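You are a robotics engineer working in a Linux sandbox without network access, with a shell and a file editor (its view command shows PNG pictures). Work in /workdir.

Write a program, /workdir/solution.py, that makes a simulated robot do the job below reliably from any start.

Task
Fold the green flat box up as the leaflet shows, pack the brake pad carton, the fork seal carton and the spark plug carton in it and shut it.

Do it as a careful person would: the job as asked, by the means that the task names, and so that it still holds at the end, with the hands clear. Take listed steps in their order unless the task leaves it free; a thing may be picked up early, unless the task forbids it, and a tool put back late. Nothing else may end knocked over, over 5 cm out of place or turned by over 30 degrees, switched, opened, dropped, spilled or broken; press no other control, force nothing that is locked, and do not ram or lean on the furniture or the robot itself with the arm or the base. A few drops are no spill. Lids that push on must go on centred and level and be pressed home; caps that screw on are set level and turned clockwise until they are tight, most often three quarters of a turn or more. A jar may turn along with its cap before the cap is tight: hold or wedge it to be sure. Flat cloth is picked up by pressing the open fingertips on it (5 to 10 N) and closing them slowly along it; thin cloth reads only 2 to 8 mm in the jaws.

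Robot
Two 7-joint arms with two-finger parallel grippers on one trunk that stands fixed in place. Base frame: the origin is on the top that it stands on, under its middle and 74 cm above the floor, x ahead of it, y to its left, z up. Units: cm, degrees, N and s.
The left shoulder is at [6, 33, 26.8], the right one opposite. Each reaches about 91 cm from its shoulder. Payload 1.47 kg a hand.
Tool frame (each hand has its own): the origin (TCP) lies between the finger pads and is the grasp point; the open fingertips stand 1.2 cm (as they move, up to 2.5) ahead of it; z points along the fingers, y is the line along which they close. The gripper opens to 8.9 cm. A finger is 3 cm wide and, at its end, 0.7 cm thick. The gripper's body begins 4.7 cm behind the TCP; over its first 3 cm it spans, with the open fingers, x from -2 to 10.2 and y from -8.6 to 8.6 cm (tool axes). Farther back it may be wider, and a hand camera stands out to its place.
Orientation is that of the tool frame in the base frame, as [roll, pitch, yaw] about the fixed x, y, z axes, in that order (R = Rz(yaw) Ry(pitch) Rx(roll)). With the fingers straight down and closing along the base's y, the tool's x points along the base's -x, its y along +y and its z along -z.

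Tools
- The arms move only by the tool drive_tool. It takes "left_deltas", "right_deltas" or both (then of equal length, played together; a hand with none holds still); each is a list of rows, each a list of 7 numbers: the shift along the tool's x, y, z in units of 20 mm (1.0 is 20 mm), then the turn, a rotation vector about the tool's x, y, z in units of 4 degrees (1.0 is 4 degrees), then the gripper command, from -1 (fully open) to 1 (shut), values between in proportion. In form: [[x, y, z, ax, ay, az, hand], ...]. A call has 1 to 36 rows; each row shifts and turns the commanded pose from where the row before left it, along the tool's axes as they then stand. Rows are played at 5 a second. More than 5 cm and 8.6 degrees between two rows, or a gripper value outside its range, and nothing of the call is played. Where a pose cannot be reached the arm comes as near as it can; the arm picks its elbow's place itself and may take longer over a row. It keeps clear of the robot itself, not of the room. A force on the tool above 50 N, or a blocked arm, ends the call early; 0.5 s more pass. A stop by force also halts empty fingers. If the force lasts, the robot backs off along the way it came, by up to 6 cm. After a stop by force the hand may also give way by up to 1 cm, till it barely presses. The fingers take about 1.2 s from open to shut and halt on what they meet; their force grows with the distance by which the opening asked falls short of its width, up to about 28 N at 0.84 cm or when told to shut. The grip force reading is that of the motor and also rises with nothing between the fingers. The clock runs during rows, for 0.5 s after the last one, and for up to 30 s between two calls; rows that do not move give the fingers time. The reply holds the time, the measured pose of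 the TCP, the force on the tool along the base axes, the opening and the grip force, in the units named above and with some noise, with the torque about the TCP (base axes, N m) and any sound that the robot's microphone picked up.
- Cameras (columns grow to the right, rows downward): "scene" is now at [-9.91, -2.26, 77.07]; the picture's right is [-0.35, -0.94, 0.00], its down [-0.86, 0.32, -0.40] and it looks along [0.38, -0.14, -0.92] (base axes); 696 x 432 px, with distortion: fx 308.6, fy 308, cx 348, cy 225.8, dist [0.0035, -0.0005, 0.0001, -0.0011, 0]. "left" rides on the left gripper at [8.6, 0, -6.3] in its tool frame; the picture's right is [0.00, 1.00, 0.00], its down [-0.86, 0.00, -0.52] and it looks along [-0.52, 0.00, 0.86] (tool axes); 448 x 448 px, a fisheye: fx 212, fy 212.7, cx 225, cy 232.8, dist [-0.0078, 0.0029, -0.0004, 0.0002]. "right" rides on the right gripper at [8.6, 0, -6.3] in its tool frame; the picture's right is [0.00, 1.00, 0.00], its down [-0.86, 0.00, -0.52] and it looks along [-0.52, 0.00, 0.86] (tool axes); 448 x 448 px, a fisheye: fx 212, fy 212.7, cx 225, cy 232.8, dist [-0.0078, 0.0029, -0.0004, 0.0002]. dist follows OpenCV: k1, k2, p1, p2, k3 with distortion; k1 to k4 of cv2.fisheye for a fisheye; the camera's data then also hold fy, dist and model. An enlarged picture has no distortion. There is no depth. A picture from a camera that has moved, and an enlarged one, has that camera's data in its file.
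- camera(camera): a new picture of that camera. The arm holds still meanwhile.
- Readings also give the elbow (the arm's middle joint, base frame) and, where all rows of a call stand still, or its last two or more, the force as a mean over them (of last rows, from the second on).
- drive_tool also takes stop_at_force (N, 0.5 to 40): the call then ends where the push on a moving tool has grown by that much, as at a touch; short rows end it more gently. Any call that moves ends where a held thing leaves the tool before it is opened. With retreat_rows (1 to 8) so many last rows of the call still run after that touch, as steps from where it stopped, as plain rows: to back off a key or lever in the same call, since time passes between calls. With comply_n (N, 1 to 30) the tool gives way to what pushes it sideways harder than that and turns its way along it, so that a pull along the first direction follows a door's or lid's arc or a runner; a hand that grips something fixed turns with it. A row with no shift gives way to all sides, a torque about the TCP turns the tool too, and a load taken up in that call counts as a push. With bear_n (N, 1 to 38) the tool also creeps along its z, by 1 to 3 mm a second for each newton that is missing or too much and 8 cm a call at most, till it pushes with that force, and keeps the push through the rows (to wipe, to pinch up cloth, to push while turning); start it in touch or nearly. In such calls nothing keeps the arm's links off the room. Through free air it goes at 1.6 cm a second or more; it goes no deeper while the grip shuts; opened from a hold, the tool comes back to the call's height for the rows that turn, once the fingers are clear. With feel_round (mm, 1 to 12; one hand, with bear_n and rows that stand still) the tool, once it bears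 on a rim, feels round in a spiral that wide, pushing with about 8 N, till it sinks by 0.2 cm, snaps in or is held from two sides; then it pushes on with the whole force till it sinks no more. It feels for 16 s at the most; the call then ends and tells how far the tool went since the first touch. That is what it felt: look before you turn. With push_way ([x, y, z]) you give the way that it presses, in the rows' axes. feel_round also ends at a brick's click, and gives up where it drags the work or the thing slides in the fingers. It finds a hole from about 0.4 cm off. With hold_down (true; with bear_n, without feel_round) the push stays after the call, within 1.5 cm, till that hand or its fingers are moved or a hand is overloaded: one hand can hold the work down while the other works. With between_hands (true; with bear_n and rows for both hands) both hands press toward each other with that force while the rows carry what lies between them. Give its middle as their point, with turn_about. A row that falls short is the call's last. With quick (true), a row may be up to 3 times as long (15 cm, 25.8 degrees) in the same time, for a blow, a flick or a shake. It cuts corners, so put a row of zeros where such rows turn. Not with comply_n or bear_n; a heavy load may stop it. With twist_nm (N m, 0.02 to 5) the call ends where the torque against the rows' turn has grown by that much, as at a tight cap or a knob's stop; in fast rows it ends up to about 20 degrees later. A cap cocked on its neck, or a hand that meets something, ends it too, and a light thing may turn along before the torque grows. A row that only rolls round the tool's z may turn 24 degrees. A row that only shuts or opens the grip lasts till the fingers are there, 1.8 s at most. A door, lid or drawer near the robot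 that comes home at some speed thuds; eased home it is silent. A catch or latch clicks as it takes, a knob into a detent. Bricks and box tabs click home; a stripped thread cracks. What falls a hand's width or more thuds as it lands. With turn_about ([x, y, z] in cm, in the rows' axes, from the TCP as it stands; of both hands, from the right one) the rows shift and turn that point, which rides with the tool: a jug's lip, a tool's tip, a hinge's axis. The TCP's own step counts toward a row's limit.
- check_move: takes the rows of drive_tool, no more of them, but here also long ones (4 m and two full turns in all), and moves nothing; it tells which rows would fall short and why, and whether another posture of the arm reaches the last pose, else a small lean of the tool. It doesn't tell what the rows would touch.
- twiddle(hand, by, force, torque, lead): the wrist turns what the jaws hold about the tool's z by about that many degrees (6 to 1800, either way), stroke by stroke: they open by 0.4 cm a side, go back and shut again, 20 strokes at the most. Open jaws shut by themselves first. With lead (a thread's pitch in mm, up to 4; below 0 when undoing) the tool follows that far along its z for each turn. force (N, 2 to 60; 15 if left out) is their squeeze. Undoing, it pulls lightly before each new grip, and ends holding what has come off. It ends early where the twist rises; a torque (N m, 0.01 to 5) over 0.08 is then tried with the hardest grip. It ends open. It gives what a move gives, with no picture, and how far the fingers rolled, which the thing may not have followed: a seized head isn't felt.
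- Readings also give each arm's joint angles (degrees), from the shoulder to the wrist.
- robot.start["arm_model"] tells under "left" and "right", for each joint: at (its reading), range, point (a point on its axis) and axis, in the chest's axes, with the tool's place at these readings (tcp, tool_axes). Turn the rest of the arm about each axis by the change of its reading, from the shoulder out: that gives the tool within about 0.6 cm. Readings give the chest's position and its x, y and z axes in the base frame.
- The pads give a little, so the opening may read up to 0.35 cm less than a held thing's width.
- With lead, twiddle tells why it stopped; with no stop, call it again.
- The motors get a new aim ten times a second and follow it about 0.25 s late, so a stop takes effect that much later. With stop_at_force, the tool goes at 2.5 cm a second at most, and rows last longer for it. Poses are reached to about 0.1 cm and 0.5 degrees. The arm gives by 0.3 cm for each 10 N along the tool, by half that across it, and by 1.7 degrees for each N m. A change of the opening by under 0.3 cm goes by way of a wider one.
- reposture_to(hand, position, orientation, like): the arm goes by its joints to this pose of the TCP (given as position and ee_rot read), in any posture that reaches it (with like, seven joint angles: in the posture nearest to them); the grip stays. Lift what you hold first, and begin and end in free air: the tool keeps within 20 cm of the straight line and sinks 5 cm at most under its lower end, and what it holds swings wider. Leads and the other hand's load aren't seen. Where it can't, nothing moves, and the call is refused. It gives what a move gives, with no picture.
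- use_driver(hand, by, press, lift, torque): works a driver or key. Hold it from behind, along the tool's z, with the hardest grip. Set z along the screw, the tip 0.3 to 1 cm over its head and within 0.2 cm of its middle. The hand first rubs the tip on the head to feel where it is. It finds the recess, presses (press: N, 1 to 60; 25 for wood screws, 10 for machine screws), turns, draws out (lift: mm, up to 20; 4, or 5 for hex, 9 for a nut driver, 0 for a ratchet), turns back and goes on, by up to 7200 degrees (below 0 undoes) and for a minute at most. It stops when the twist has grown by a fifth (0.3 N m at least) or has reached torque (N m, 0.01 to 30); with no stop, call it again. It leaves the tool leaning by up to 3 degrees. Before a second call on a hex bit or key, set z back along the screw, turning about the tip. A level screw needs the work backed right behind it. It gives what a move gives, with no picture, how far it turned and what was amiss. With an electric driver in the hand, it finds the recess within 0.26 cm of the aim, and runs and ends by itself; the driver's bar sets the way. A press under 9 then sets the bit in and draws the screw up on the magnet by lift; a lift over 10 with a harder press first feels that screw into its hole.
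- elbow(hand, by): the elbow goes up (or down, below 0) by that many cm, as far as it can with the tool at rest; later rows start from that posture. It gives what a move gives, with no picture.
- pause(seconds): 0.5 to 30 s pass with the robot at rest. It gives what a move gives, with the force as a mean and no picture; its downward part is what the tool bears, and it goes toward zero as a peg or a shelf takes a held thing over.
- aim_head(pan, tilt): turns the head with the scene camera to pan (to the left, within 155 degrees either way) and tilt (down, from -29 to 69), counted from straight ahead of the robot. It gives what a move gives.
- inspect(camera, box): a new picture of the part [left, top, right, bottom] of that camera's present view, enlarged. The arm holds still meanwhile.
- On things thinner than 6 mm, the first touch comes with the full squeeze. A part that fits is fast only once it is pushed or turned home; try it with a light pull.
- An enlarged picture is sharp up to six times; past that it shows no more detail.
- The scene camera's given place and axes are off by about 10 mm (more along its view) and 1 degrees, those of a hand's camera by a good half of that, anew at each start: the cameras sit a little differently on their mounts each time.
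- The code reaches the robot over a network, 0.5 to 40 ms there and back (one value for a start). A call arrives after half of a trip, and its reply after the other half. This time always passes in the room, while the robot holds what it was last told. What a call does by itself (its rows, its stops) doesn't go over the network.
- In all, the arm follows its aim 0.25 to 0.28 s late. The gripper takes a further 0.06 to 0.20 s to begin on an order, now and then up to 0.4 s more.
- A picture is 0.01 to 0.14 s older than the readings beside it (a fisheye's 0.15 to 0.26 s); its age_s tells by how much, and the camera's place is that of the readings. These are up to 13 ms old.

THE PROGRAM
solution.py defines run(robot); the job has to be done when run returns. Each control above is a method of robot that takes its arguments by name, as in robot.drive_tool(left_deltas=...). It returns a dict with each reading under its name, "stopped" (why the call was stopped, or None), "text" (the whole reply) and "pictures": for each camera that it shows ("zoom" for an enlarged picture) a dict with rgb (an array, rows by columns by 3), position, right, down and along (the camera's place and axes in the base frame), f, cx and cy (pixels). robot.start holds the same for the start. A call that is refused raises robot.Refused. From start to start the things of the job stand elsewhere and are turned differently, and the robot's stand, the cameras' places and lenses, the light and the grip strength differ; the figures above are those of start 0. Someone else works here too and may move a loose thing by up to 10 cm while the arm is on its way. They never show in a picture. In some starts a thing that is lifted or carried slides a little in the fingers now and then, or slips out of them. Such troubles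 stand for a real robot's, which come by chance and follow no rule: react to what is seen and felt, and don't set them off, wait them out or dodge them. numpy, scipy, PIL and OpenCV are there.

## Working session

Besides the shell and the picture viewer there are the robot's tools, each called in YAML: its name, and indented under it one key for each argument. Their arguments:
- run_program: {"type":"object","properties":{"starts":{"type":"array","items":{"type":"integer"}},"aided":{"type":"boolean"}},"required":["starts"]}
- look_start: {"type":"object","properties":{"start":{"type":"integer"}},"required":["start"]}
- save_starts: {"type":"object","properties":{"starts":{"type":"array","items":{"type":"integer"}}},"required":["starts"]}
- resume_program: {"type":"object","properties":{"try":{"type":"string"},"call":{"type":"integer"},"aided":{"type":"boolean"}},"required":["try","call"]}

Start 0 reads:
clock: 0.0
left_position: [38.6, -6.46, 29.68]
left_ee_rot: [180.0, 0.0, 180.0]
left_force: [-1.0, 0.6, 0.4]
left_torque: [0.0, -0.01, 0.0]
left_gripper_width: 8.87
left_finger_force: 0.0
left_joint angles: [47.4, 6.4, 3.2, 97.9, -0.4, 75.7, -129.3]
left_elbow: [11.41, 26.57, 55.09]
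right_position: [44.01, -48.15, 32.71]
right_ee_rot: [180.0, 0.0, 180.0]
right_force: [0.8, -0.3, 0.4]
right_torque: [-0.01, 0.04, 0.04]
right_gripper_width: 8.87
right_finger_force: 0.1
right_joint angles: [-76.9, -21.1, 46.0, 114.5, 15.2, 80.8, 144.7]
right_elbow: [7.96, -25.53, 55.56]
chest position: [0.01, -0.0, 26.8]
chest axes: [[1.0, 0.0, 0.0], [0.0, 1.0, 0.0], [0.0, 0.0, 1.0]]
head pan, tilt: [-20.4, 66.4]
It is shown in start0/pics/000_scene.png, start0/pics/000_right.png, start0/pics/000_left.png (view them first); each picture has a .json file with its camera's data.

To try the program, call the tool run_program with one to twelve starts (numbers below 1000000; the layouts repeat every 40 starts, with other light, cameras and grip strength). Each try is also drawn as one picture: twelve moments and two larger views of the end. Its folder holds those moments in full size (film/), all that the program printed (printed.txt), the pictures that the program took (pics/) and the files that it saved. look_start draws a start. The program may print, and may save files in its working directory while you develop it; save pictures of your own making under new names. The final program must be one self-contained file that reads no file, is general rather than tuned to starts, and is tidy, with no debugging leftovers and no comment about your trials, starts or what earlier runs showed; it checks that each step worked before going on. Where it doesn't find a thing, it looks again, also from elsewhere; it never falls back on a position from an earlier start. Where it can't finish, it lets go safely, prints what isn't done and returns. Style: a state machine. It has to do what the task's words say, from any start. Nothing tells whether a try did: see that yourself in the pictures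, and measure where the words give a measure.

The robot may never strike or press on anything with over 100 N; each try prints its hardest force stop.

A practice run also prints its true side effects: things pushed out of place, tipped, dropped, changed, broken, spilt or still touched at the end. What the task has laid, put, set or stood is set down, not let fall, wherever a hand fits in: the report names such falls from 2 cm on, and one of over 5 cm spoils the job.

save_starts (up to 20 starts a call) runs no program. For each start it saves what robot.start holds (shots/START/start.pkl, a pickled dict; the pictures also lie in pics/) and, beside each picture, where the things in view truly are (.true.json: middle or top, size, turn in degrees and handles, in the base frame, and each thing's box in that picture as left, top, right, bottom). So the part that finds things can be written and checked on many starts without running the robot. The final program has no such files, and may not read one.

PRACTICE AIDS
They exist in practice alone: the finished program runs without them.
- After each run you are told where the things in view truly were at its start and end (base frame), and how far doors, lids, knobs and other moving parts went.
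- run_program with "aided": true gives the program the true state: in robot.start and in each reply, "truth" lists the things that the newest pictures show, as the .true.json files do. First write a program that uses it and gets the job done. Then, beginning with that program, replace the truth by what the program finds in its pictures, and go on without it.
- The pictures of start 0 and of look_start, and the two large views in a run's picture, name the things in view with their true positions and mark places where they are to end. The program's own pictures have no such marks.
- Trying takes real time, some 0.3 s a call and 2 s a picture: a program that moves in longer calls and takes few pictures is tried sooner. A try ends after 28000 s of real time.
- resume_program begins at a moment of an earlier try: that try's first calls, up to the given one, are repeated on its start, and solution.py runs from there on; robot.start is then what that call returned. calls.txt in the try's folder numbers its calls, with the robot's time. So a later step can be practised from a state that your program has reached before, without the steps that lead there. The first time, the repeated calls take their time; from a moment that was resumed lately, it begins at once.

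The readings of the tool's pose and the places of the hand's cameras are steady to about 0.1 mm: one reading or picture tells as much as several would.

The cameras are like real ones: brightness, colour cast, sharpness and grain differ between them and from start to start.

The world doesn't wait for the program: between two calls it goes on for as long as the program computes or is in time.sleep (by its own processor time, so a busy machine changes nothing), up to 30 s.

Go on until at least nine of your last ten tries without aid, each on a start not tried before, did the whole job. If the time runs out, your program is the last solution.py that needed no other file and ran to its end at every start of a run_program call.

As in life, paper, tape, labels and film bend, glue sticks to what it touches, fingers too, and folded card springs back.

```bash
cd /workdir; ls -laR . | head -50; cat start0/pics/*.json; nproc; free -g; python3 -V; pip list 2>/dev/null | head -50
```

```text
.:
total 16
drwxr-xr-x  4 agent agent 4096 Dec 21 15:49 .
drwxr-xr-x 22 root  root  4096 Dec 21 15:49 ..
drwxr-xr-x  2 agent agent 4096 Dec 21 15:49 pics
drwxr-xr-x  3 agent agent 4096 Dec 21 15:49 start0

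./pics:
total 8
drwxr-xr-x 2 agent agent 4096 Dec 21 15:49 .
drwxr-xr-x 4 agent agent 4096 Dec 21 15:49 ..

./start0:
total 12
drwxr-xr-x 3 agent agent 4096 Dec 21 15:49 .
drwxr-xr-x 4 agent agent 4096 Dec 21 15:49 ..
drwxr-xr-x 2 agent agent 4096 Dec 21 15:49 pics

./start0/pics:
total 928
drwxr-xr-x 2 agent agent   4096 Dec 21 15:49 .
drwxr-xr-x 3 agent agent   4096 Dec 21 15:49 ..
-rw-r--r-- 1 agent agent    270 Jan  1  1970 000_left.json
-rw-r--r-- 1 agent agent 281448 Jan  1  1970 000_left.png
-rw-r--r-- 1 agent agent    272 Jan  1  1970 000_right.json
-rw-r--r-- 1 agent agent 264752 Jan  1  1970 000_right.png
-rw-r--r-- 1 agent agent    275 Jan  1  1970 000_scene.json
-rw-r--r-- 1 agent agent 377046 Jan  1  1970 000_scene.png
{"position": [29.95, -6.49, 36.05], "right": [-0.001, 1.0, -0.0009], "down": [0.8559, 0.0014, 0.5173], "along": [0.5173, -0.0002, -0.8559], "f": 212.0, "cx": 225.0, "cy": 232.8, "fy": 212.7, "dist": [-0.0078, 0.0029, -0.0004, 0.0002], "model": "fisheye", "age_s": 0.228}{"position": [35.44, -48.22, 38.96], "right": [-0.0007, 1.0, -0.0006], "down": [0.8562, 0.0009, 0.5167], "along": [0.5167, -0.0002, -0.8562], "f": 212.0, "cx": 225.0, "cy": 232.8, "fy": 212.7, "dist": [-0.0078, 0.0029, -0.0004, 0.0002], "model": "fisheye", "age_s": 0.201}{"position": [-9.91, -2.26, 77.07], "right": [-0.3482, -0.9374, 0.0], "down": [-0.8591, 0.3191, -0.4002], "along": [0.3752, -0.1393, -0.9164], "f": 308.6, "cx": 348.0, "cy": 225.8, "fy": 308.0, "dist": [0.0035, -0.0005, 0.0001, -0.0011, 0], "model": "radial", "age_s": 0.045}2
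               total        used        free      shared  buff/cache   available
Mem:               3           0           3           0           0           3
Swap:              0           0           0
Python 3.13.15
```

View /workdir/start0/pics/000_scene.png

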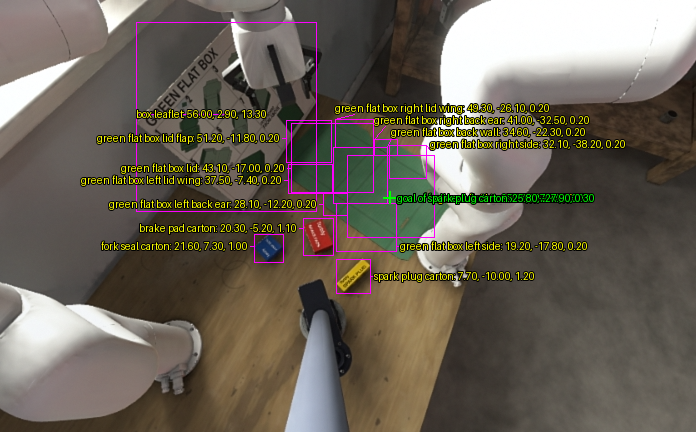

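View /workdir/start0/pics/000_right.png

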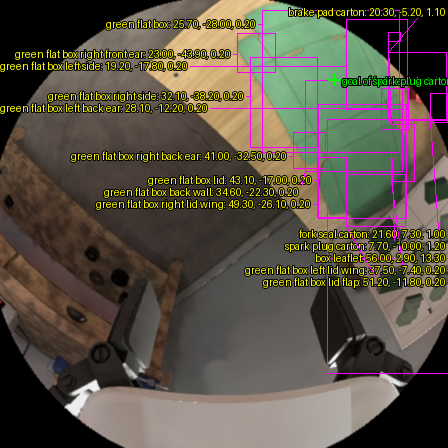

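View /workdir/start0/pics/000_left.png

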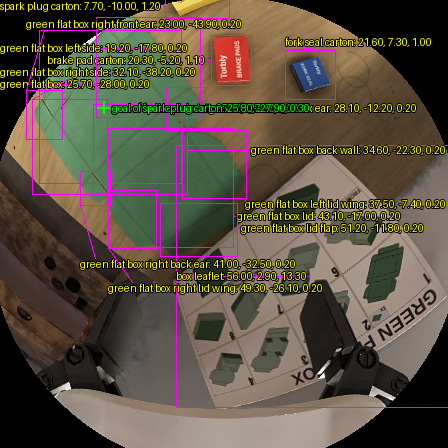

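save_starts:
  starts: [0,1,2,3,4,5,6,7,8,9,10,11,12,13,14,15,16,17,18,19]

```text
shots/0: start.pkl, pics/000_scene.true.json, pics/000_right.true.json, pics/000_left.true.json
shots/1: start.pkl, pics/000_scene.true.json, pics/000_right.true.json, pics/000_left.true.json
shots/2: start.pkl, pics/000_scene.true.json, pics/000_right.true.json, pics/000_left.true.json
shots/3: start.pkl, pics/000_scene.true.json, pics/000_right.true.json, pics/000_left.true.json
shots/4: start.pkl, pics/000_scene.true.json, pics/000_right.true.json, pics/000_left.true.json
shots/5: start.pkl, pics/000_scene.true.json, pics/000_right.true.json, pics/000_left.true.json
shots/6: start.pkl, pics/000_scene.true.json, pics/000_right.true.json, pics/000_left.true.json
shots/7: start.pkl, pics/000_scene.true.json, pics/000_right.true.json, pics/000_left.true.json
shots/8: start.pkl, pics/000_scene.true.json, pics/000_right.true.json, pics/000_left.true.json
shots/9: start.pkl, pics/000_scene.true.json, pics/000_right.true.json, pics/000_left.true.json
shots/10: start.pkl, pics/000_scene.true.json, pics/000_right.true.json, pics/000_left.true.json
shots/11: start.pkl, pics/000_scene.true.json, pics/000_right.true.json, pics/000_left.true.json
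shots/12: start.pkl, pics/000_scene.true.json, pics/000_right.true.json, pics/000_left.true.json
shots/13: start.pkl, pics/000_scene.true.json, pics/000_right.true.json, pics/000_left.true.json
shots/14: start.pkl, pics/000_scene.true.json, pics/000_right.true.json, pics/000_left.true.json
shots/15: start.pkl, pics/000_scene.true.json, pics/000_right.true.json, pics/000_left.true.json
shots/16: start.pkl, pics/000_scene.true.json, pics/000_right.true.json, pics/000_left.true.json
shots/17: start.pkl, pics/000_scene.true.json, pics/000_right.true.json, pics/000_left.true.json
shots/18: start.pkl, pics/000_scene.true.json, pics/000_right.true.json, pics/000_left.true.json
shots/19: start.pkl, pics/000_scene.true.json, pics/000_right.true.json, pics/000_left.true.json
```

```bash
cd /workdir; ls shots/0 shots/0/pics; cat shots/0/pics/000_scene.true.json; python3 -c "
import pickle
d=pickle.load(open('shots/0/start.pkl','rb'))
for k,v in d.items():
    if k=='pictures':
        for c,p in v.items(): print(c,{a:(b if a!='rgb' else b.shape) for a,b in p.items()})
    else: print(k,v)
"; python3 -c "
import numpy, scipy, cv2, PIL; print(numpy.__version__, scipy.__version__, cv2.__version__, PIL.__version__)
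try:
    import mujoco; print('mujoco')
except Exception as e: print(e)
try:
    import matplotlib; print('mpl')
except Exception as e: print(e)
"; which gcc g++ cc
```

```text
shots/0:
pics
start.pkl

shots/0/pics:
000_left.json
000_left.png
000_left.true.json
000_right.json
000_right.png
000_right.true.json
000_scene.json
000_scene.png
000_scene.true.json
{"time_s": 0.0, "things": [{"name": "green flat box", "centre": [25.7, -28.0, 0.2], "size": [19.3, 16.3, 0.3], "yaw": -58.0, "tilt": 0, "foot_top_z": [0.0, 0.3], "box": [347, 155, 434, 237]}, {"name": "brake pad carton", "centre": [20.3, -5.2, 1.1], "size": [7.8, 5.0, 2.2], "yaw": -177.0, "tilt": 0, "foot_top_z": [0.0, 2.2], "box": [303, 218, 333, 255]}, {"name": "green flat box inside", "top": [25.8, -27.9, 0.3], "size": [16.6, 12.6], "yaw": -58.0}, {"name": "fork seal carton", "centre": [21.6, 7.3, 1.0], "size": [5.0, 5.0, 2.0], "yaw": 25.0, "tilt": 0, "foot_top_z": [0.0, 2.0], "box": [254, 234, 283, 262]}, {"name": "spark plug carton", "centre": [7.7, -10.0, 1.2], "size": [8.8, 2.5, 2.3], "yaw": -66.0, "tilt": 0, "foot_top_z": [0.0, 2.3], "box": [336, 259, 370, 293]}, {"name": "box leaflet", "centre": [56.0, 2.9, 13.3], "size": [42.0, 19.3, 26.5], "yaw": -45.0, "tilt": 0, "foot_top_z": [0.0, 26.5], "box": [136, 22, 316, 211]}, {"name": "green flat box left lid wing", "centre": [37.5, -7.4, 0.2], "handles": [[37.7, -5.7, 0.2]], "moves": "turns", "axis": [0.85, 0.53, 0.0], "pivot": [38.2, -9.2, 0.2], "now": 0.0, "shut_open": [90.0, 0.0], "box": [288, 164, 332, 193]}, {"name": "green flat box lid", "centre": [43.1, -17.0, 0.2], "moves": "turns", "axis": [0.53, -0.85, 0.0], "pivot": [36.6, -21.0, 0.2], "now": 0.0, "shut_open": [90.0, 0.0], "box": [291, 123, 373, 192]}, {"name": "green flat box left back ear", "centre":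 [28.1, -12.2, 0.2], "handles": [[30.4, -11.9, 0.2]], "moves": "turns", "axis": [0.53, -0.85, 0.0], "pivot": [25.8, -13.5, 0.2], "now": 0.0, "shut_open": [90.0, 0.0], "box": [323, 193, 347, 215]}, {"name": "green flat box lid flap", "centre": [51.2, -11.8, 0.2], "handles": [[52.3, -11.2, 0.2]], "moves": "turns", "axis": [0.53, -0.85, 0.0], "pivot": [49.6, -12.9, 0.2], "now": 0.0, "shut_open": [90.0, 0.0], "box": [286, 120, 331, 162]}, {"name": "green flat box back wall", "centre": [34.6, -22.3, 0.2], "moves": "turns", "axis": [0.53, -0.85, 0.0], "pivot": [32.6, -23.6, 0.2], "now": -0.0, "shut_open": [90.0, 0.0], "box": [333, 147, 387, 203]}, {"name": "green flat box right side", "centre": [32.1, -38.2, 0.2], "moves": "turns", "axis": [-0.85, -0.53, 0.0], "pivot": [30.8, -36.1, 0.2], "now": 0.0, "shut_open": [90.0, 0.0], "box": [389, 145, 426, 178]}, {"name": "green flat box right back ear", "centre": [41.0, -32.5, 0.2], "handles": [[42.5, -31.1, 0.2]], "moves": "turns", "axis": [0.53, -0.85, 0.0], "pivot": [38.8, -34.0, 0.2], "now": 0.0, "shut_open": [90.0, 0.0], "box": [374, 139, 397, 155]}, {"name": "green flat box right lid wing", "centre": [49.3, -26.1, 0.2], "handles": [[50.9, -26.7, 0.2]], "moves": "turns", "axis": [-0.85, -0.53, 0.0], "pivot": [48.0, -24.7, 0.2], "now": 0.0, "shut_open": [90.0, 0.0], "box": [335, 119, 373, 147]}, {"name": "green flat box left side", "centre": [19.2, -17.8, 0.2], "moves": "turns", "axis": [0.85, 0.53, 0.0], "pivot": [20.5, -19.8, 0.2], "now": 0.0, "shut_open": [90.0, 0.0], "box": [336, 203, 396, 251]}, {"name": "green flat box right front ear", "centre": [23.0, -43.9, 0.2], "handles": [[20.9, -44.7, 0.2]], "moves": "turns", "axis": [-0.53, 0.85, 0.0], "pivot": [25.5, -42.4, 0.2], "now": -0.0, "shut_open": [90.0, 0.0]}]}stopped None
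text clock: 0.0
left_position: [38.6, -6.46, 29.68]
left_ee_rot: [180.0, 0.0, 180.0]
left_force: [-1.0, 0.6, 0.4]
left_torque: [0.0, -0.01, 0.0]
left_gripper_width: 8.87
left_finger_force: 0.0
left_joint angles: [47.4, 6.4, 3.2, 97.9, -0.4, 75.7, -129.3]
left_elbow: [11.41, 26.57, 55.09]
right_position: [44.01, -48.15, 32.71]
right_ee_rot: [180.0, 0.0, 180.0]
right_force: [0.8, -0.3, 0.4]
right_torque: [-0.01, 0.04, 0.04]
right_gripper_width: 8.87
right_finger_force: 0.1
right_joint angles: [-76.9, -21.1, 46.0, 114.5, 15.2, 80.8, 144.7]
right_elbow: [7.96, -25.53, 55.56]
chest position: [0.01, -0.0, 26.8]
chest axes: [[1.0, 0.0, 0.0], [0.0, 1.0, 0.0], [0.0, 0.0, 1.0]]
head pan, tilt: [-20.4, 66.4]
clock 0.0
left_position [38.6, -6.46, 29.68]
left_ee_rot [180.0, 0.0, 180.0]
left_force [-1.0, 0.6, 0.4]
left_torque [0.0, -0.01, 0.0]
left_gripper_width 8.87
left_finger_force 0.0
left_joint angles [47.4, 6.4, 3.2, 97.9, -0.4, 75.7, -129.3]
left_elbow [11.41, 26.57, 55.09]
right_position [44.01, -48.15, 32.71]
right_ee_rot [180.0, 0.0, 180.0]
right_force [0.8, -0.3, 0.4]
right_torque [-0.01, 0.04, 0.04]
right_gripper_width 8.87
right_finger_force 0.1
right_joint angles [-76.9, -21.1, 46.0, 114.5, 15.2, 80.8, 144.7]
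right_elbow [7.96, -25.53, 55.56]
chest position [0.01, -0.0, 26.8]
chest axes [[1.0, 0.0, 0.0], [0.0, 1.0, 0.0], [0.0, 0.0, 1.0]]
head pan, tilt [-20.4, 66.4]
scene {'position': array([-9.91, -2.26, 77.07]), 'right': array([-0.3482, -0.9374,  0.    ]), 'down': array([-0.8591,  0.3191, -0.4002]), 'along': array([ 0.3752, -0.1393, -0.9164]), 'f': 308.6, 'cx': 348.0, 'cy': 225.8, 'fy': 308.0, 'dist': array([ 0.0035, -0.0005,  0.0001, -0.0011,  0.    ]), 'model': 'radial', 'age_s': 0.045, 'rgb': (432, 696, 3)}
right {'position': array([ 35.44, -48.22,  38.96]), 'right': array([-7.e-04,  1.e+00, -6.e-04]), 'down': array([0.8562, 0.0009, 0.5167]), 'along': array([ 5.167e-01, -2.000e-04, -8.562e-01]), 'f': 212.0, 'cx': 225.0, 'cy': 232.8, 'fy': 212.7, 'dist': array([-0.0078,  0.0029, -0.0004,  0.0002]), 'model': 'fisheye', 'age_s': 0.201, 'rgb': (448, 448, 3)}
left {'position': array([29.95, -6.49, 36.05]), 'right': array([-1.e-03,  1.e+00, -9.e-04]), 'down': array([0.8559, 0.0014, 0.5173]), 'along': array([ 5.173e-01, -2.000e-04, -8.559e-01]), 'f': 212.0, 'cx': 225.0, 'cy': 232.8, 'fy': 212.7, 'dist': array([-0.0078,  0.0029, -0.0004,  0.0002]), 'model': 'fisheye', 'age_s': 0.228, 'rgb': (448, 448, 3)}
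arm_model {'left': {'at': [47.44, 6.43, 3.18, 97.92, -0.37, 75.65, -129.31], 'range': [[-175.0, 175.0], [-116.0, 118.0], [-175.0, 175.0], [-3.0, 181.0], [-175.0, 175.0], [-95.0, 178.0], [-175.0, 175.0]], 'point': [[6.0, 33.0, 0.0], [6.0, 33.0, 0.0], [8.22, 30.58, 29.12], [11.53, 26.55, 28.53], [33.8, -0.58, 27.56], [33.8, -0.58, 27.56], [38.62, -6.46, 17.86]], 'axis': [[0.0, 0.0, -1.0], [0.7365, 0.6764, 0.0], [-0.0758, 0.0825, -0.9937], [0.7727, 0.6347, -0.0062], [-0.6138, 0.7496, 0.2477], [0.7737, 0.6335, 0.0], [-0.0001, 0.0001, 1.0]], 'slides': [False, False, False, False, False, False, False], 'tcp': [38.62, -6.46, 2.88], 'tool_axes': [[-1.0, 0.0001, -0.0001], [0.0001, 1.0, -0.0001], [0.0001, -0.0001, -1.0]]}, 'right': {'at': [-76.87, -21.09, 46.04, 114.46, 15.21, 80.85, 144.7], 'range': [[-175.0, 175.0], [-116.0, 118.0], [-175.0, 175.0], [-3.0, 181.0], [-175.0, 175.0], [-95.0, 178.0], [-175.0, 175.0]], 'point': [[6.0, -33.0, 0.0], [6.0, -33.0, 0.0], [3.61, -22.73, 27.34], [8.06, -25.19, 28.65], [37.8, -43.75, 30.59], [37.8, -43.75, 30.59], [44.01, -48.14, 20.89]], 'axis': [[0.0, 0.0, 1.0], [0.9739, 0.2271, 0.0], [-0.0817, 0.3504, 0.933], [0.5235, 0.8117, -0.259], [0.8058, -0.5704, -0.159], [0.5778, 0.8162, 0.0001], [0.0001, 0.0, -1.0]], 'slides': [False, False, False, False, False, False, False], 'tcp': [44.01, -48.14, 5.91], 'tool_axes': [[-1.0, 0.0, -0.0001], [0.0, 1.0, 0.0], [0.0001, 0.0, -1.0]]}}
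2.3.5 1.16.1 4.12.0 12.3.0
mujoco
No module named 'matplotlib'which: no gcc in (/usr/local/sbin:/usr/local/bin:/usr/sbin:/usr/bin:/sbin:/bin)
which: no g++ in (/usr/local/sbin:/usr/local/bin:/usr/sbin:/usr/bin:/sbin:/bin)
which: no cc in (/usr/local/sbin:/usr/local/bin:/usr/sbin:/usr/bin:/sbin:/bin)
```

save_starts:
  starts: [20,21,22,23,24,25,26,27,28,29,30,31,32,33,34,35,36,37,38,39]

```text
shots/20: start.pkl, pics/000_scene.true.json, pics/000_right.true.json, pics/000_left.true.json
shots/21: start.pkl, pics/000_scene.true.json, pics/000_right.true.json, pics/000_left.true.json
shots/22: start.pkl, pics/000_scene.true.json, pics/000_right.true.json, pics/000_left.true.json
shots/23: start.pkl, pics/000_scene.true.json, pics/000_right.true.json, pics/000_left.true.json
shots/24: start.pkl, pics/000_scene.true.json, pics/000_right.true.json, pics/000_left.true.json
shots/25: start.pkl, pics/000_scene.true.json, pics/000_right.true.json, pics/000_left.true.json
shots/26: start.pkl, pics/000_scene.true.json, pics/000_right.true.json, pics/000_left.true.json
shots/27: start.pkl, pics/000_scene.true.json, pics/000_right.true.json, pics/000_left.true.json
shots/28: start.pkl, pics/000_scene.true.json, pics/000_right.true.json, pics/000_left.true.json
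shots/29: start.pkl, pics/000_scene.true.json, pics/000_right.true.json, pics/000_left.true.json
shots/30: start.pkl, pics/000_scene.true.json, pics/000_right.true.json, pics/000_left.true.json
shots/31: start.pkl, pics/000_scene.true.json, pics/000_right.true.json, pics/000_left.true.json
shots/32: start.pkl, pics/000_scene.true.json, pics/000_right.true.json, pics/000_left.true.json
shots/33: start.pkl, pics/000_scene.true.json, pics/000_right.true.json, pics/000_left.true.json
shots/34: start.pkl, pics/000_scene.true.json, pics/000_right.true.json, pics/000_left.true.json
shots/35: start.pkl, pics/000_scene.true.json, pics/000_right.true.json, pics/000_left.true.json
shots/36: start.pkl, pics/000_scene.true.json, pics/000_right.true.json, pics/000_left.true.json
shots/37: start.pkl, pics/000_scene.true.json, pics/000_right.true.json, pics/000_left.true.json
shots/38: start.pkl, pics/000_scene.true.json, pics/000_right.true.json, pics/000_left.true.json
shots/39: start.pkl, pics/000_scene.true.json, pics/000_right.true.json, pics/000_left.true.json
```

```bash
cd /workdir; mkdir -p dev view; cat > dev/mont.py <<'E'
import sys
from PIL import Image, ImageDraw
def mont(files, out, cols=3, size=None, labels=None):
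    ims=[Image.open(f).convert('RGB') if isinstance(f,str) else f for f in files]
    if size: ims=[i.resize(size, Image.LANCZOS) for i in ims]
    w=max(i.width for i in ims); h=max(i.height for i in ims)
    rows=(len(ims)+cols-1)//cols
    M=Image.new('RGB',(w*cols,h*rows))
    for k,i in enumerate(ims):
        M.paste(i,((k%cols)*w,(k//cols)*h))
        if labels: ImageDraw.Draw(M).text(((k%cols)*w+3,(k//cols)*h+3),str(labels[k]),fill=(255,255,0))
    M.save(out)
if __name__=='__main__':
    mont(sys.argv[3:],sys.argv[1],int(sys.argv[2]),labels=[f.split('/')[-1] for f in sys.argv[3:]])
E
python3 -c "
import sys; sys.path.insert(0,'dev')
from mont import mont
mont([f'shots/{i}/pics/000_scene.png' for i in range(12)],'view/m.png',3,labels=list(range(12)))
"
python3 - <<'E'
import json,pickle
for i in range(40):
    T={}
    for c in ['scene','left','right']:
        for t in json.load(open(f'/workdir/shots/{i}/pics/000_{c}.true.json'))['things']: T[t['name']]=t
    d=pickle.load(open(f'/workdir/shots/{i}/start.pkl','rb'))
    s=f'{i} '
    for n in T:
        if 'green flat box ' in n and 'inside' not in n: continue
        t=T[n]
        s+=f"| {n[:5]} {t.get('centre',[0,0])[:2]} {t['size'] if 'leaf' not in n else ''} {t['yaw']} "
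    print(s)
E
```

```text
0 | green [25.7, -28.0] [19.3, 16.3, 0.3] -58.0 | brake [20.3, -5.2] [7.8, 5.0, 2.2] -177.0 | green [0, 0] [16.6, 12.6] -58.0 | fork  [21.6, 7.3] [5.0, 5.0, 2.0] 25.0 | spark [7.7, -10.0] [8.8, 2.5, 2.3] -66.0 | box l [56.0, 2.9]  -45.0 
1 | green [52.5, -57.3] [19.3, 16.3, 0.3] -24.0 | brake [35.6, -43.3] [7.8, 5.0, 2.2] -9.0 | green [0, 0] [16.6, 12.6] -24.0 | fork  [44.1, -28.9] [5.0, 5.0, 2.0] 152.0 | spark [50.2, -21.5] [8.8, 2.5, 2.3] -156.0 | box l [79.1, -23.4]  -45.0 
2 | green [36.9, -56.5] [19.3, 16.3, 0.3] -44.0 | brake [29.1, -39.1] [7.8, 5.0, 2.2] -152.0 | green [0, 0] [16.6, 12.6] -44.0 | fork  [57.0, -22.5] [5.0, 5.0, 2.0] -52.0 | spark [44.6, -22.6] [8.8, 2.5, 2.3] -125.0 
3 | green [52.4, -65.6] [19.3, 16.3, 0.3] -40.0 | brake [37.0, -27.9] [7.8, 5.0, 2.2] -156.0 | green [0, 0] [16.6, 12.6] -40.0 | fork  [49.3, -27.8] [5.0, 5.0, 2.0] 72.0 | spark [34.3, -40.5] [8.8, 2.5, 2.3] 72.0 
4 | green [49.4, -62.2] [19.3, 16.3, 0.3] -25.0 | brake [35.1, -41.0] [7.8, 5.0, 2.2] 59.0 | green [0, 0] [16.6, 12.6] -25.0 | fork  [60.3, -22.2] [5.0, 5.0, 2.0] 83.0 | spark [44.6, -22.6] [8.8, 2.5, 2.3] -136.0 
5 | green [45.9, -55.3] [19.3, 16.3, 0.3] -52.0 | brake [33.1, -26.3] [7.8, 5.0, 2.2] -101.0 | green [0, 0] [16.6, 12.6] -52.0 | fork  [30.4, -38.4] [5.0, 5.0, 2.0] 10.0 | spark [43.9, -29.6] [8.8, 2.5, 2.3] -137.0 | box l [67.5, -11.3]  -45.0 
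6 | green [44.0, -57.6] [19.3, 16.3, 0.3] -75.0 | brake [42.0, -27.0] [7.8, 5.0, 2.2] 133.0 | green [0, 0] [16.6, 12.6] -75.0 | fork  [35.2, -35.2] [5.0, 5.0, 2.0] -43.0 | spark [55.0, -25.0] [8.8, 2.5, 2.3] -167.0 
7 | green [29.7, 40.5] [19.3, 16.3, 0.3] 124.0 | brake [34.6, 10.1] [7.8, 5.0, 2.2] -21.0 | green [0, 0] [16.6, 12.6] 124.0 | fork  [13.0, 8.7] [5.0, 5.0, 2.0] 113.0 | spark [23.5, 3.4] [8.8, 2.5, 2.3] -145.0 
8 | green [45.3, -57.2] [19.3, 16.3, 0.3] -42.0 | brake [38.1, -23.2] [7.8, 5.0, 2.2] 88.0 | green [0, 0] [16.6, 12.6] -42.0 | fork  [49.4, -25.4] [5.0, 5.0, 2.0] -25.0 | spark [31.3, -40.5] [8.8, 2.5, 2.3] 74.0 | box l [75.3, -17.6]  -45.0 
9 | green [25.5, 42.3] [19.3, 16.3, 0.3] 58.0 | brake [32.8, 13.6] [7.8, 5.0, 2.2] -35.0 | green [0, 0] [16.6, 12.6] 58.0 | fork  [4.8, 11.7] [5.0, 5.0, 2.0] -44.0 | spark [24.2, 0.7] [8.8, 2.5, 2.3] -148.0 
10 | green [50.4, -55.3] [19.3, 16.3, 0.3] -46.0 | brake [36.7, -26.9] [7.8, 5.0, 2.2] -63.0 | green [0, 0] [16.6, 12.6] -46.0 | fork  [28.6, -36.6] [5.0, 5.0, 2.0] -48.0 | spark [43.0, -16.4] [8.8, 2.5, 2.3] 54.0 | box l [77.2, -18.3]  -45.0 
11 | green [32.0, -32.4] [19.3, 16.3, 0.3] -69.0 | brake [21.6, -6.3] [7.8, 5.0, 2.2] -16.0 | green [0, 0] [16.6, 12.6] -69.0 | fork  [9.3, -11.4] [5.0, 5.0, 2.0] -138.0 | spark [20.8, 11.3] [8.8, 2.5, 2.3] 39.0 | box l [56.0, 2.9]  -45.0 
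12 | green [64.2, 49.3] [19.3, 16.3, 0.3] 6.0 | brake [39.4, 27.8] [7.8, 5.0, 2.2] -144.0 | green [0, 0] [16.6, 12.6] 6.0 | fork  [43.5, 44.0] [5.0, 5.0, 2.0] 59.0 | spark [53.8, 24.9] [8.8, 2.5, 2.3] 116.0 | box l [33.1, 76.9]  46.0 
13 | green [41.8, -56.7] [19.3, 16.3, 0.3] -38.0 | brake [50.0, -16.6] [7.8, 5.0, 2.2] 48.0 | green [0, 0] [16.6, 12.6] -38.0 | fork  [32.3, -34.7] [5.0, 5.0, 2.0] 104.0 | spark [39.5, -26.9] [8.8, 2.5, 2.3] 177.0 
14 | green [43.2, -56.9] [19.3, 16.3, 0.3] -66.0 | brake [39.1, -31.8] [7.8, 5.0, 2.2] 155.0 | green [0, 0] [16.6, 12.6] -66.0 | fork  [33.7, -38.7] [5.0, 5.0, 2.0] -27.0 | spark [42.1, -12.0] [8.8, 2.5, 2.3] 134.0 | box l [67.7, -12.9]  -39.0 
15 | green [31.9, 23.1] [19.3, 16.3, 0.3] 68.0 | brake [31.6, 2.6] [7.8, 5.0, 2.2] -164.0 | green [0, 0] [16.6, 12.6] 68.0 | fork  [10.9, 4.9] [5.0, 5.0, 2.0] -50.0 | spark [25.5, -10.6] [8.8, 2.5, 2.3] 24.0 
16 | green [31.8, 18.5] [19.3, 16.3, 0.3] 62.0 | brake [25.7, -7.5] [7.8, 5.0, 2.2] -91.0 | green [0, 0] [16.6, 12.6] 62.0 | fork  [9.4, 2.2] [5.0, 5.0, 2.0] -58.0 | spark [11.0, -6.0] [8.8, 2.5, 2.3] -2.0 
17 | green [42.4, -57.0] [19.3, 16.3, 0.3] -21.0 | brake [33.2, -24.4] [7.8, 5.0, 2.2] -173.0 | green [0, 0] [16.6, 12.6] -21.0 | fork  [48.7, -16.4] [5.0, 5.0, 2.0] 87.0 | spark [38.7, -17.2] [8.8, 2.5, 2.3] 129.0 
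18 | green [50.4, -62.7] [19.3, 16.3, 0.3] -22.0 | brake [52.9, -26.0] [7.8, 5.0, 2.2] -125.0 | green [0, 0] [16.6, 12.6] -22.0 | fork  [62.0, -27.8] [5.0, 5.0, 2.0] -130.0 | spark [37.3, -38.6] [8.8, 2.5, 2.3] 137.0 
19 | green [27.8, 25.1] [19.3, 16.3, 0.3] 102.0 | brake [12.2, 3.3] [7.8, 5.0, 2.2] 26.0 | green [0, 0] [16.6, 12.6] 102.0 | fork  [22.2, -2.0] [5.0, 5.0, 2.0] 27.0 | spark [34.9, -6.7] [8.8, 2.5, 2.3] 117.0 
20 | green [49.0, -57.3] [19.3, 16.3, 0.3] -18.0 | brake [38.7, -23.0] [7.8, 5.0, 2.2] -147.0 | green [0, 0] [16.6, 12.6] -18.0 | fork  [48.4, -16.6] [5.0, 5.0, 2.0] 126.0 | spark [28.7, -37.1] [8.8, 2.5, 2.3] 131.0 
21 | green [51.4, -63.1] [19.3, 16.3, 0.3] -53.0 | brake [42.5, -28.8] [7.8, 5.0, 2.2] 106.0 | green [0, 0] [16.6, 12.6] -53.0 | fork  [53.9, -30.8] [5.0, 5.0, 2.0] -148.0 | spark [37.4, -40.2] [8.8, 2.5, 2.3] 27.0 
22 | green [47.9, -52.3] [19.3, 16.3, 0.3] -83.0 | brake [36.7, -27.1] [7.8, 5.0, 2.2] 94.0 | green [0, 0] [16.6, 12.6] -83.0 | fork  [49.8, -21.9] [5.0, 5.0, 2.0] 1.0 | spark [27.8, -37.4] [8.8, 2.5, 2.3] -112.0 
23 | green [29.4, -33.4] [19.3, 16.3, 0.3] -34.0 | brake [25.3, 3.2] [7.8, 5.0, 2.2] 61.0 | green [0, 0] [16.6, 12.6] -34.0 | fork  [8.9, -15.7] [5.0, 5.0, 2.0] -144.0 | spark [12.0, -7.8] [8.8, 2.5, 2.3] -28.0 | box l [55.4, 0.6]  -41.0 
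24 | green [23.8, 20.1] [19.3, 16.3, 0.3] 87.0 | brake [10.7, -8.8] [7.8, 5.0, 2.2] 168.0 | green [0, 0] [16.6, 12.6] 87.0 | fork  [21.2, -13.0] [5.0, 5.0, 2.0] -74.0 | spark [29.7, -1.4] [8.8, 2.5, 2.3] -178.0 
25 | green [29.5, -30.9] [19.3, 16.3, 0.3] -70.0 | brake [11.2, 1.2] [7.8, 5.0, 2.2] -57.0 | green [0, 0] [16.6, 12.6] -70.0 | fork  [22.4, 0.8] [5.0, 5.0, 2.0] -43.0 | spark [22.4, -13.6] [8.8, 2.5, 2.3] -141.0 | box l [55.1, 2.7]  -45.0 
26 | green [52.4, -60.1] [19.3, 16.3, 0.3] -60.0 | brake [39.6, -30.6] [7.8, 5.0, 2.2] 0.0 | green [0, 0] [16.6, 12.6] -60.0 | fork  [32.1, -40.9] [5.0, 5.0, 2.0] 96.0 | spark [55.9, -21.4] [8.8, 2.5, 2.3] 27.0 | box l [78.5, -20.7]  -44.0 
27 | green [23.7, 24.1] [19.3, 16.3, 0.3] 66.0 | brake [5.6, -10.6] [7.8, 5.0, 2.2] 138.0 | green [0, 0] [16.6, 12.6] 66.0 | fork  [11.6, 4.8] [5.0, 5.0, 2.0] -8.0 | spark [21.5, -8.3] [8.8, 2.5, 2.3] 25.0 
28 | green [40.9, -57.1] [19.3, 16.3, 0.3] -51.0 | brake [33.7, -19.4] [7.8, 5.0, 2.2] -40.0 | green [0, 0] [16.6, 12.6] -51.0 | fork  [40.5, -12.6] [5.0, 5.0, 2.0] -65.0 | spark [44.0, -25.7] [8.8, 2.5, 2.3] -132.0 
29 | green [50.4, -57.2] [19.3, 16.3, 0.3] -50.0 | brake [41.1, -32.9] [7.8, 5.0, 2.2] -44.0 | green [0, 0] [16.6, 12.6] -50.0 | fork  [34.2, -43.1] [5.0, 5.0, 2.0] 9.0 | spark [52.3, -22.5] [8.8, 2.5, 2.3] -97.0 
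30 | green [44.6, -52.4] [19.3, 16.3, 0.3] -60.0 | brake [33.1, -27.4] [7.8, 5.0, 2.2] 167.0 | green [0, 0] [16.6, 12.6] -60.0 | fork  [49.5, -17.3] [5.0, 5.0, 2.0] 124.0 | spark [48.2, -29.0] [8.8, 2.5, 2.3] -158.0 
31 | green [30.4, 18.9] [19.3, 16.3, 0.3] 92.0 | brake [18.0, -13.8] [7.8, 5.0, 2.2] 179.0 | green [0, 0] [16.6, 12.6] 92.0 | fork  [0.4, -9.8] [5.0, 5.0, 2.0] -66.0 | spark [31.1, -3.7] [8.8, 2.5, 2.3] 71.0 
32 | green [47.4, -57.6] [19.3, 16.3, 0.3] -47.0 | brake [32.2, -32.0] [7.8, 5.0, 2.2] 95.0 | green [0, 0] [16.6, 12.6] -47.0 | fork  [51.5, -19.1] [5.0, 5.0, 2.0] -119.0 | spark [41.0, -22.7] [8.8, 2.5, 2.3] 26.0 | box l [76.6, -19.8]  -45.0 
33 | green [48.3, -64.9] [19.3, 16.3, 0.3] -75.0 | brake [49.5, -15.5] [7.8, 5.0, 2.2] -108.0 | green [0, 0] [16.6, 12.6] -75.0 | fork  [36.7, -31.5] [5.0, 5.0, 2.0] 80.0 | spark [36.5, -46.3] [8.8, 2.5, 2.3] 159.0 
34 | green [49.9, -58.8] [19.3, 16.3, 0.3] -51.0 | brake [51.5, -32.6] [7.8, 5.0, 2.2] 138.0 | green [0, 0] [16.6, 12.6] -51.0 | fork  [40.8, -27.3] [5.0, 5.0, 2.0] 22.0 | spark [31.8, -48.9] [8.8, 2.5, 2.3] 21.0 
35 | green [51.4, -56.4] [19.3, 16.3, 0.3] -53.0 | brake [34.3, -27.5] [7.8, 5.0, 2.2] 150.0 | green [0, 0] [16.6, 12.6] -53.0 | fork  [44.4, -23.9] [5.0, 5.0, 2.0] -104.0 | spark [30.5, -36.7] [8.8, 2.5, 2.3] 147.0 
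36 | green [31.5, 25.6] [19.3, 16.3, 0.3] 71.0 | brake [28.7, -0.3] [7.8, 5.0, 2.2] 153.0 | green [0, 0] [16.6, 12.6] 71.0 | fork  [13.3, 4.9] [5.0, 5.0, 2.0] 66.0 | spark [16.0, -7.2] [8.8, 2.5, 2.3] -21.0 
37 | green [52.3, -63.8] [19.3, 16.3, 0.3] -35.0 | brake [41.3, -44.0] [7.8, 5.0, 2.2] -170.0 | green [0, 0] [16.6, 12.6] -35.0 | fork  [50.5, -17.8] [5.0, 5.0, 2.0] -11.0 | spark [43.3, -31.6] [8.8, 2.5, 2.3] 47.0 
38 | green [39.3, -53.9] [19.3, 16.3, 0.3] -52.0 | brake [38.7, -26.8] [7.8, 5.0, 2.2] 33.0 | green [0, 0] [16.6, 12.6] -52.0 | fork  [53.9, -21.6] [5.0, 5.0, 2.0] 44.0 | spark [25.8, -36.7] [8.8, 2.5, 2.3] 30.0 
39 | green [46.7, -55.5] [19.3, 16.3, 0.3] -20.0 | brake [36.7, -17.8] [7.8, 5.0, 2.2] -165.0 | green [0, 0] [16.6, 12.6] -20.0 | fork  [49.9, -13.0] [5.0, 5.0, 2.0] -120.0 | spark [30.4, -36.3] [8.8, 2.5, 2.3] 97.0 
```

View /workdir/view/m.png

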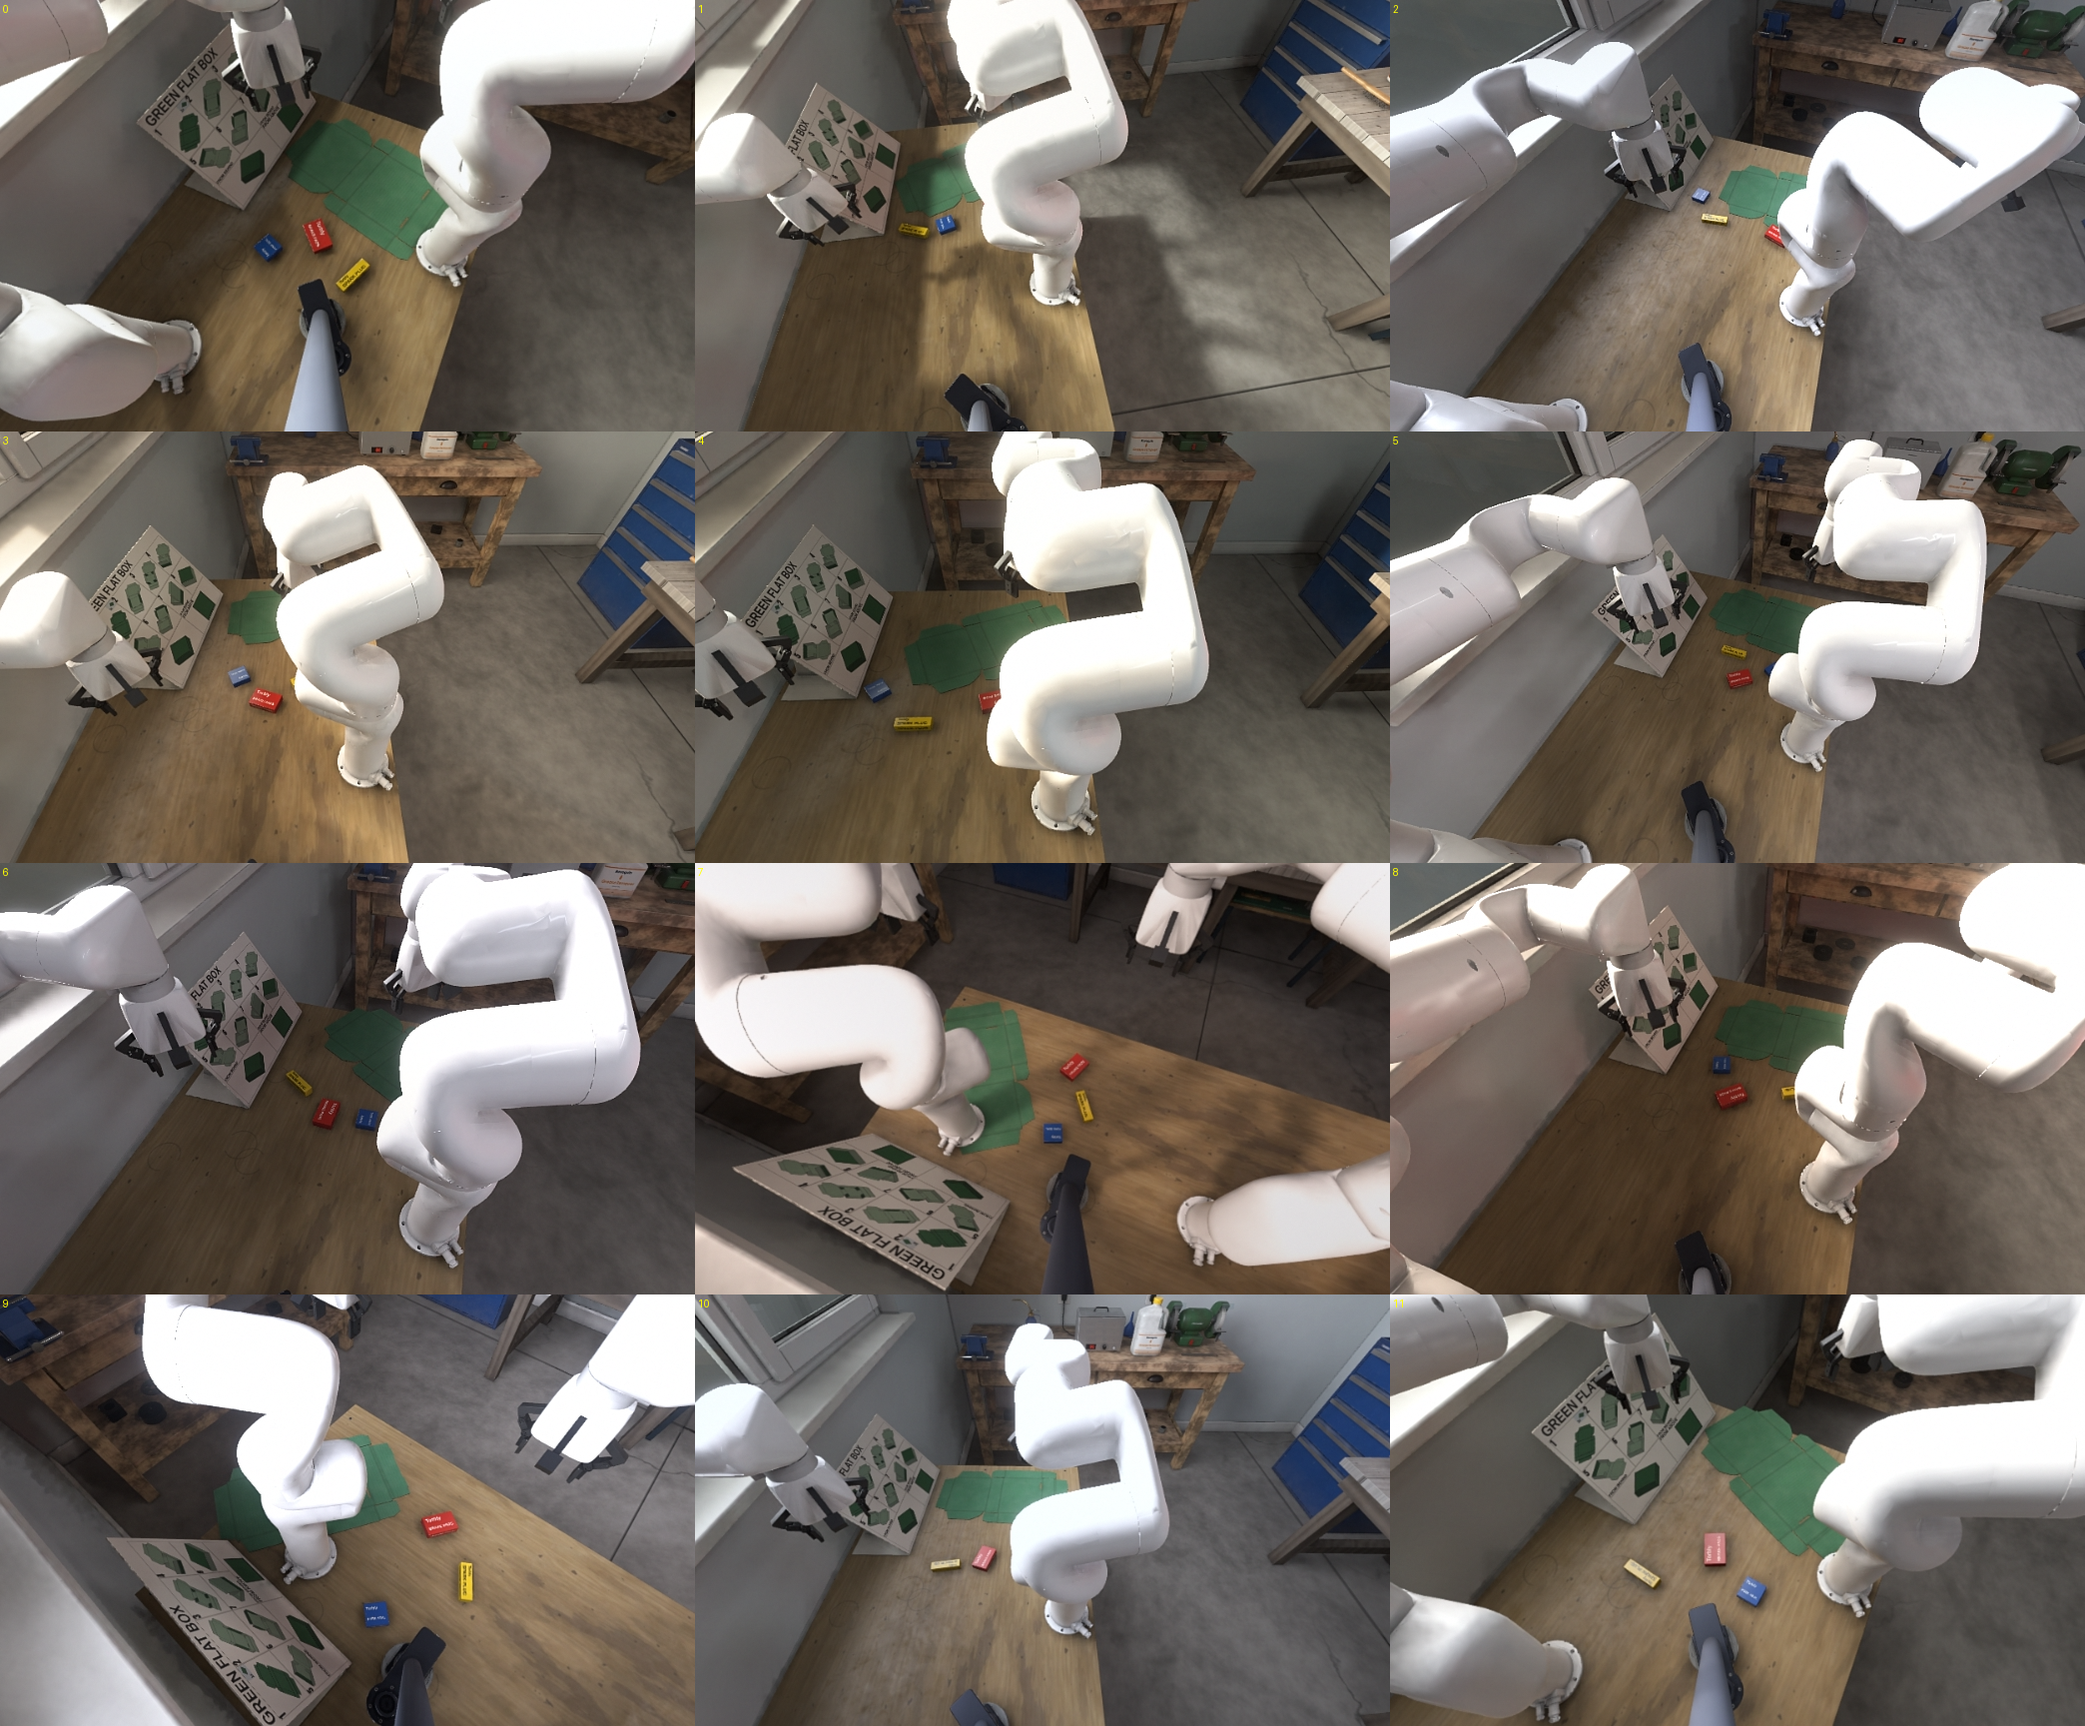

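```bash
cd /workdir; cat > solution.py <<'E'
import numpy as np
def run(robot):
    print([m for m in dir(robot) if not m.startswith('_')])
    r=robot.reposture_to(hand='left', position=[30,30,35], orientation=[180,0,180])
    print(r['text'])
    r=robot.aim_head(pan=3, tilt=45)
    print(r['text'], r['pictures'].keys())
    r=robot.camera(camera='scene')
    print(r['text'])
    r=robot.inspect(camera='scene', box=[240,130,460,330])
    print(r['text'])
    print({k:v for k,v in r['pictures']['zoom'].items() if k!='rgb'}, r['pictures']['zoom']['rgb'].shape)
    print(r.get('truth'))
E
```

```text
(no output)
```

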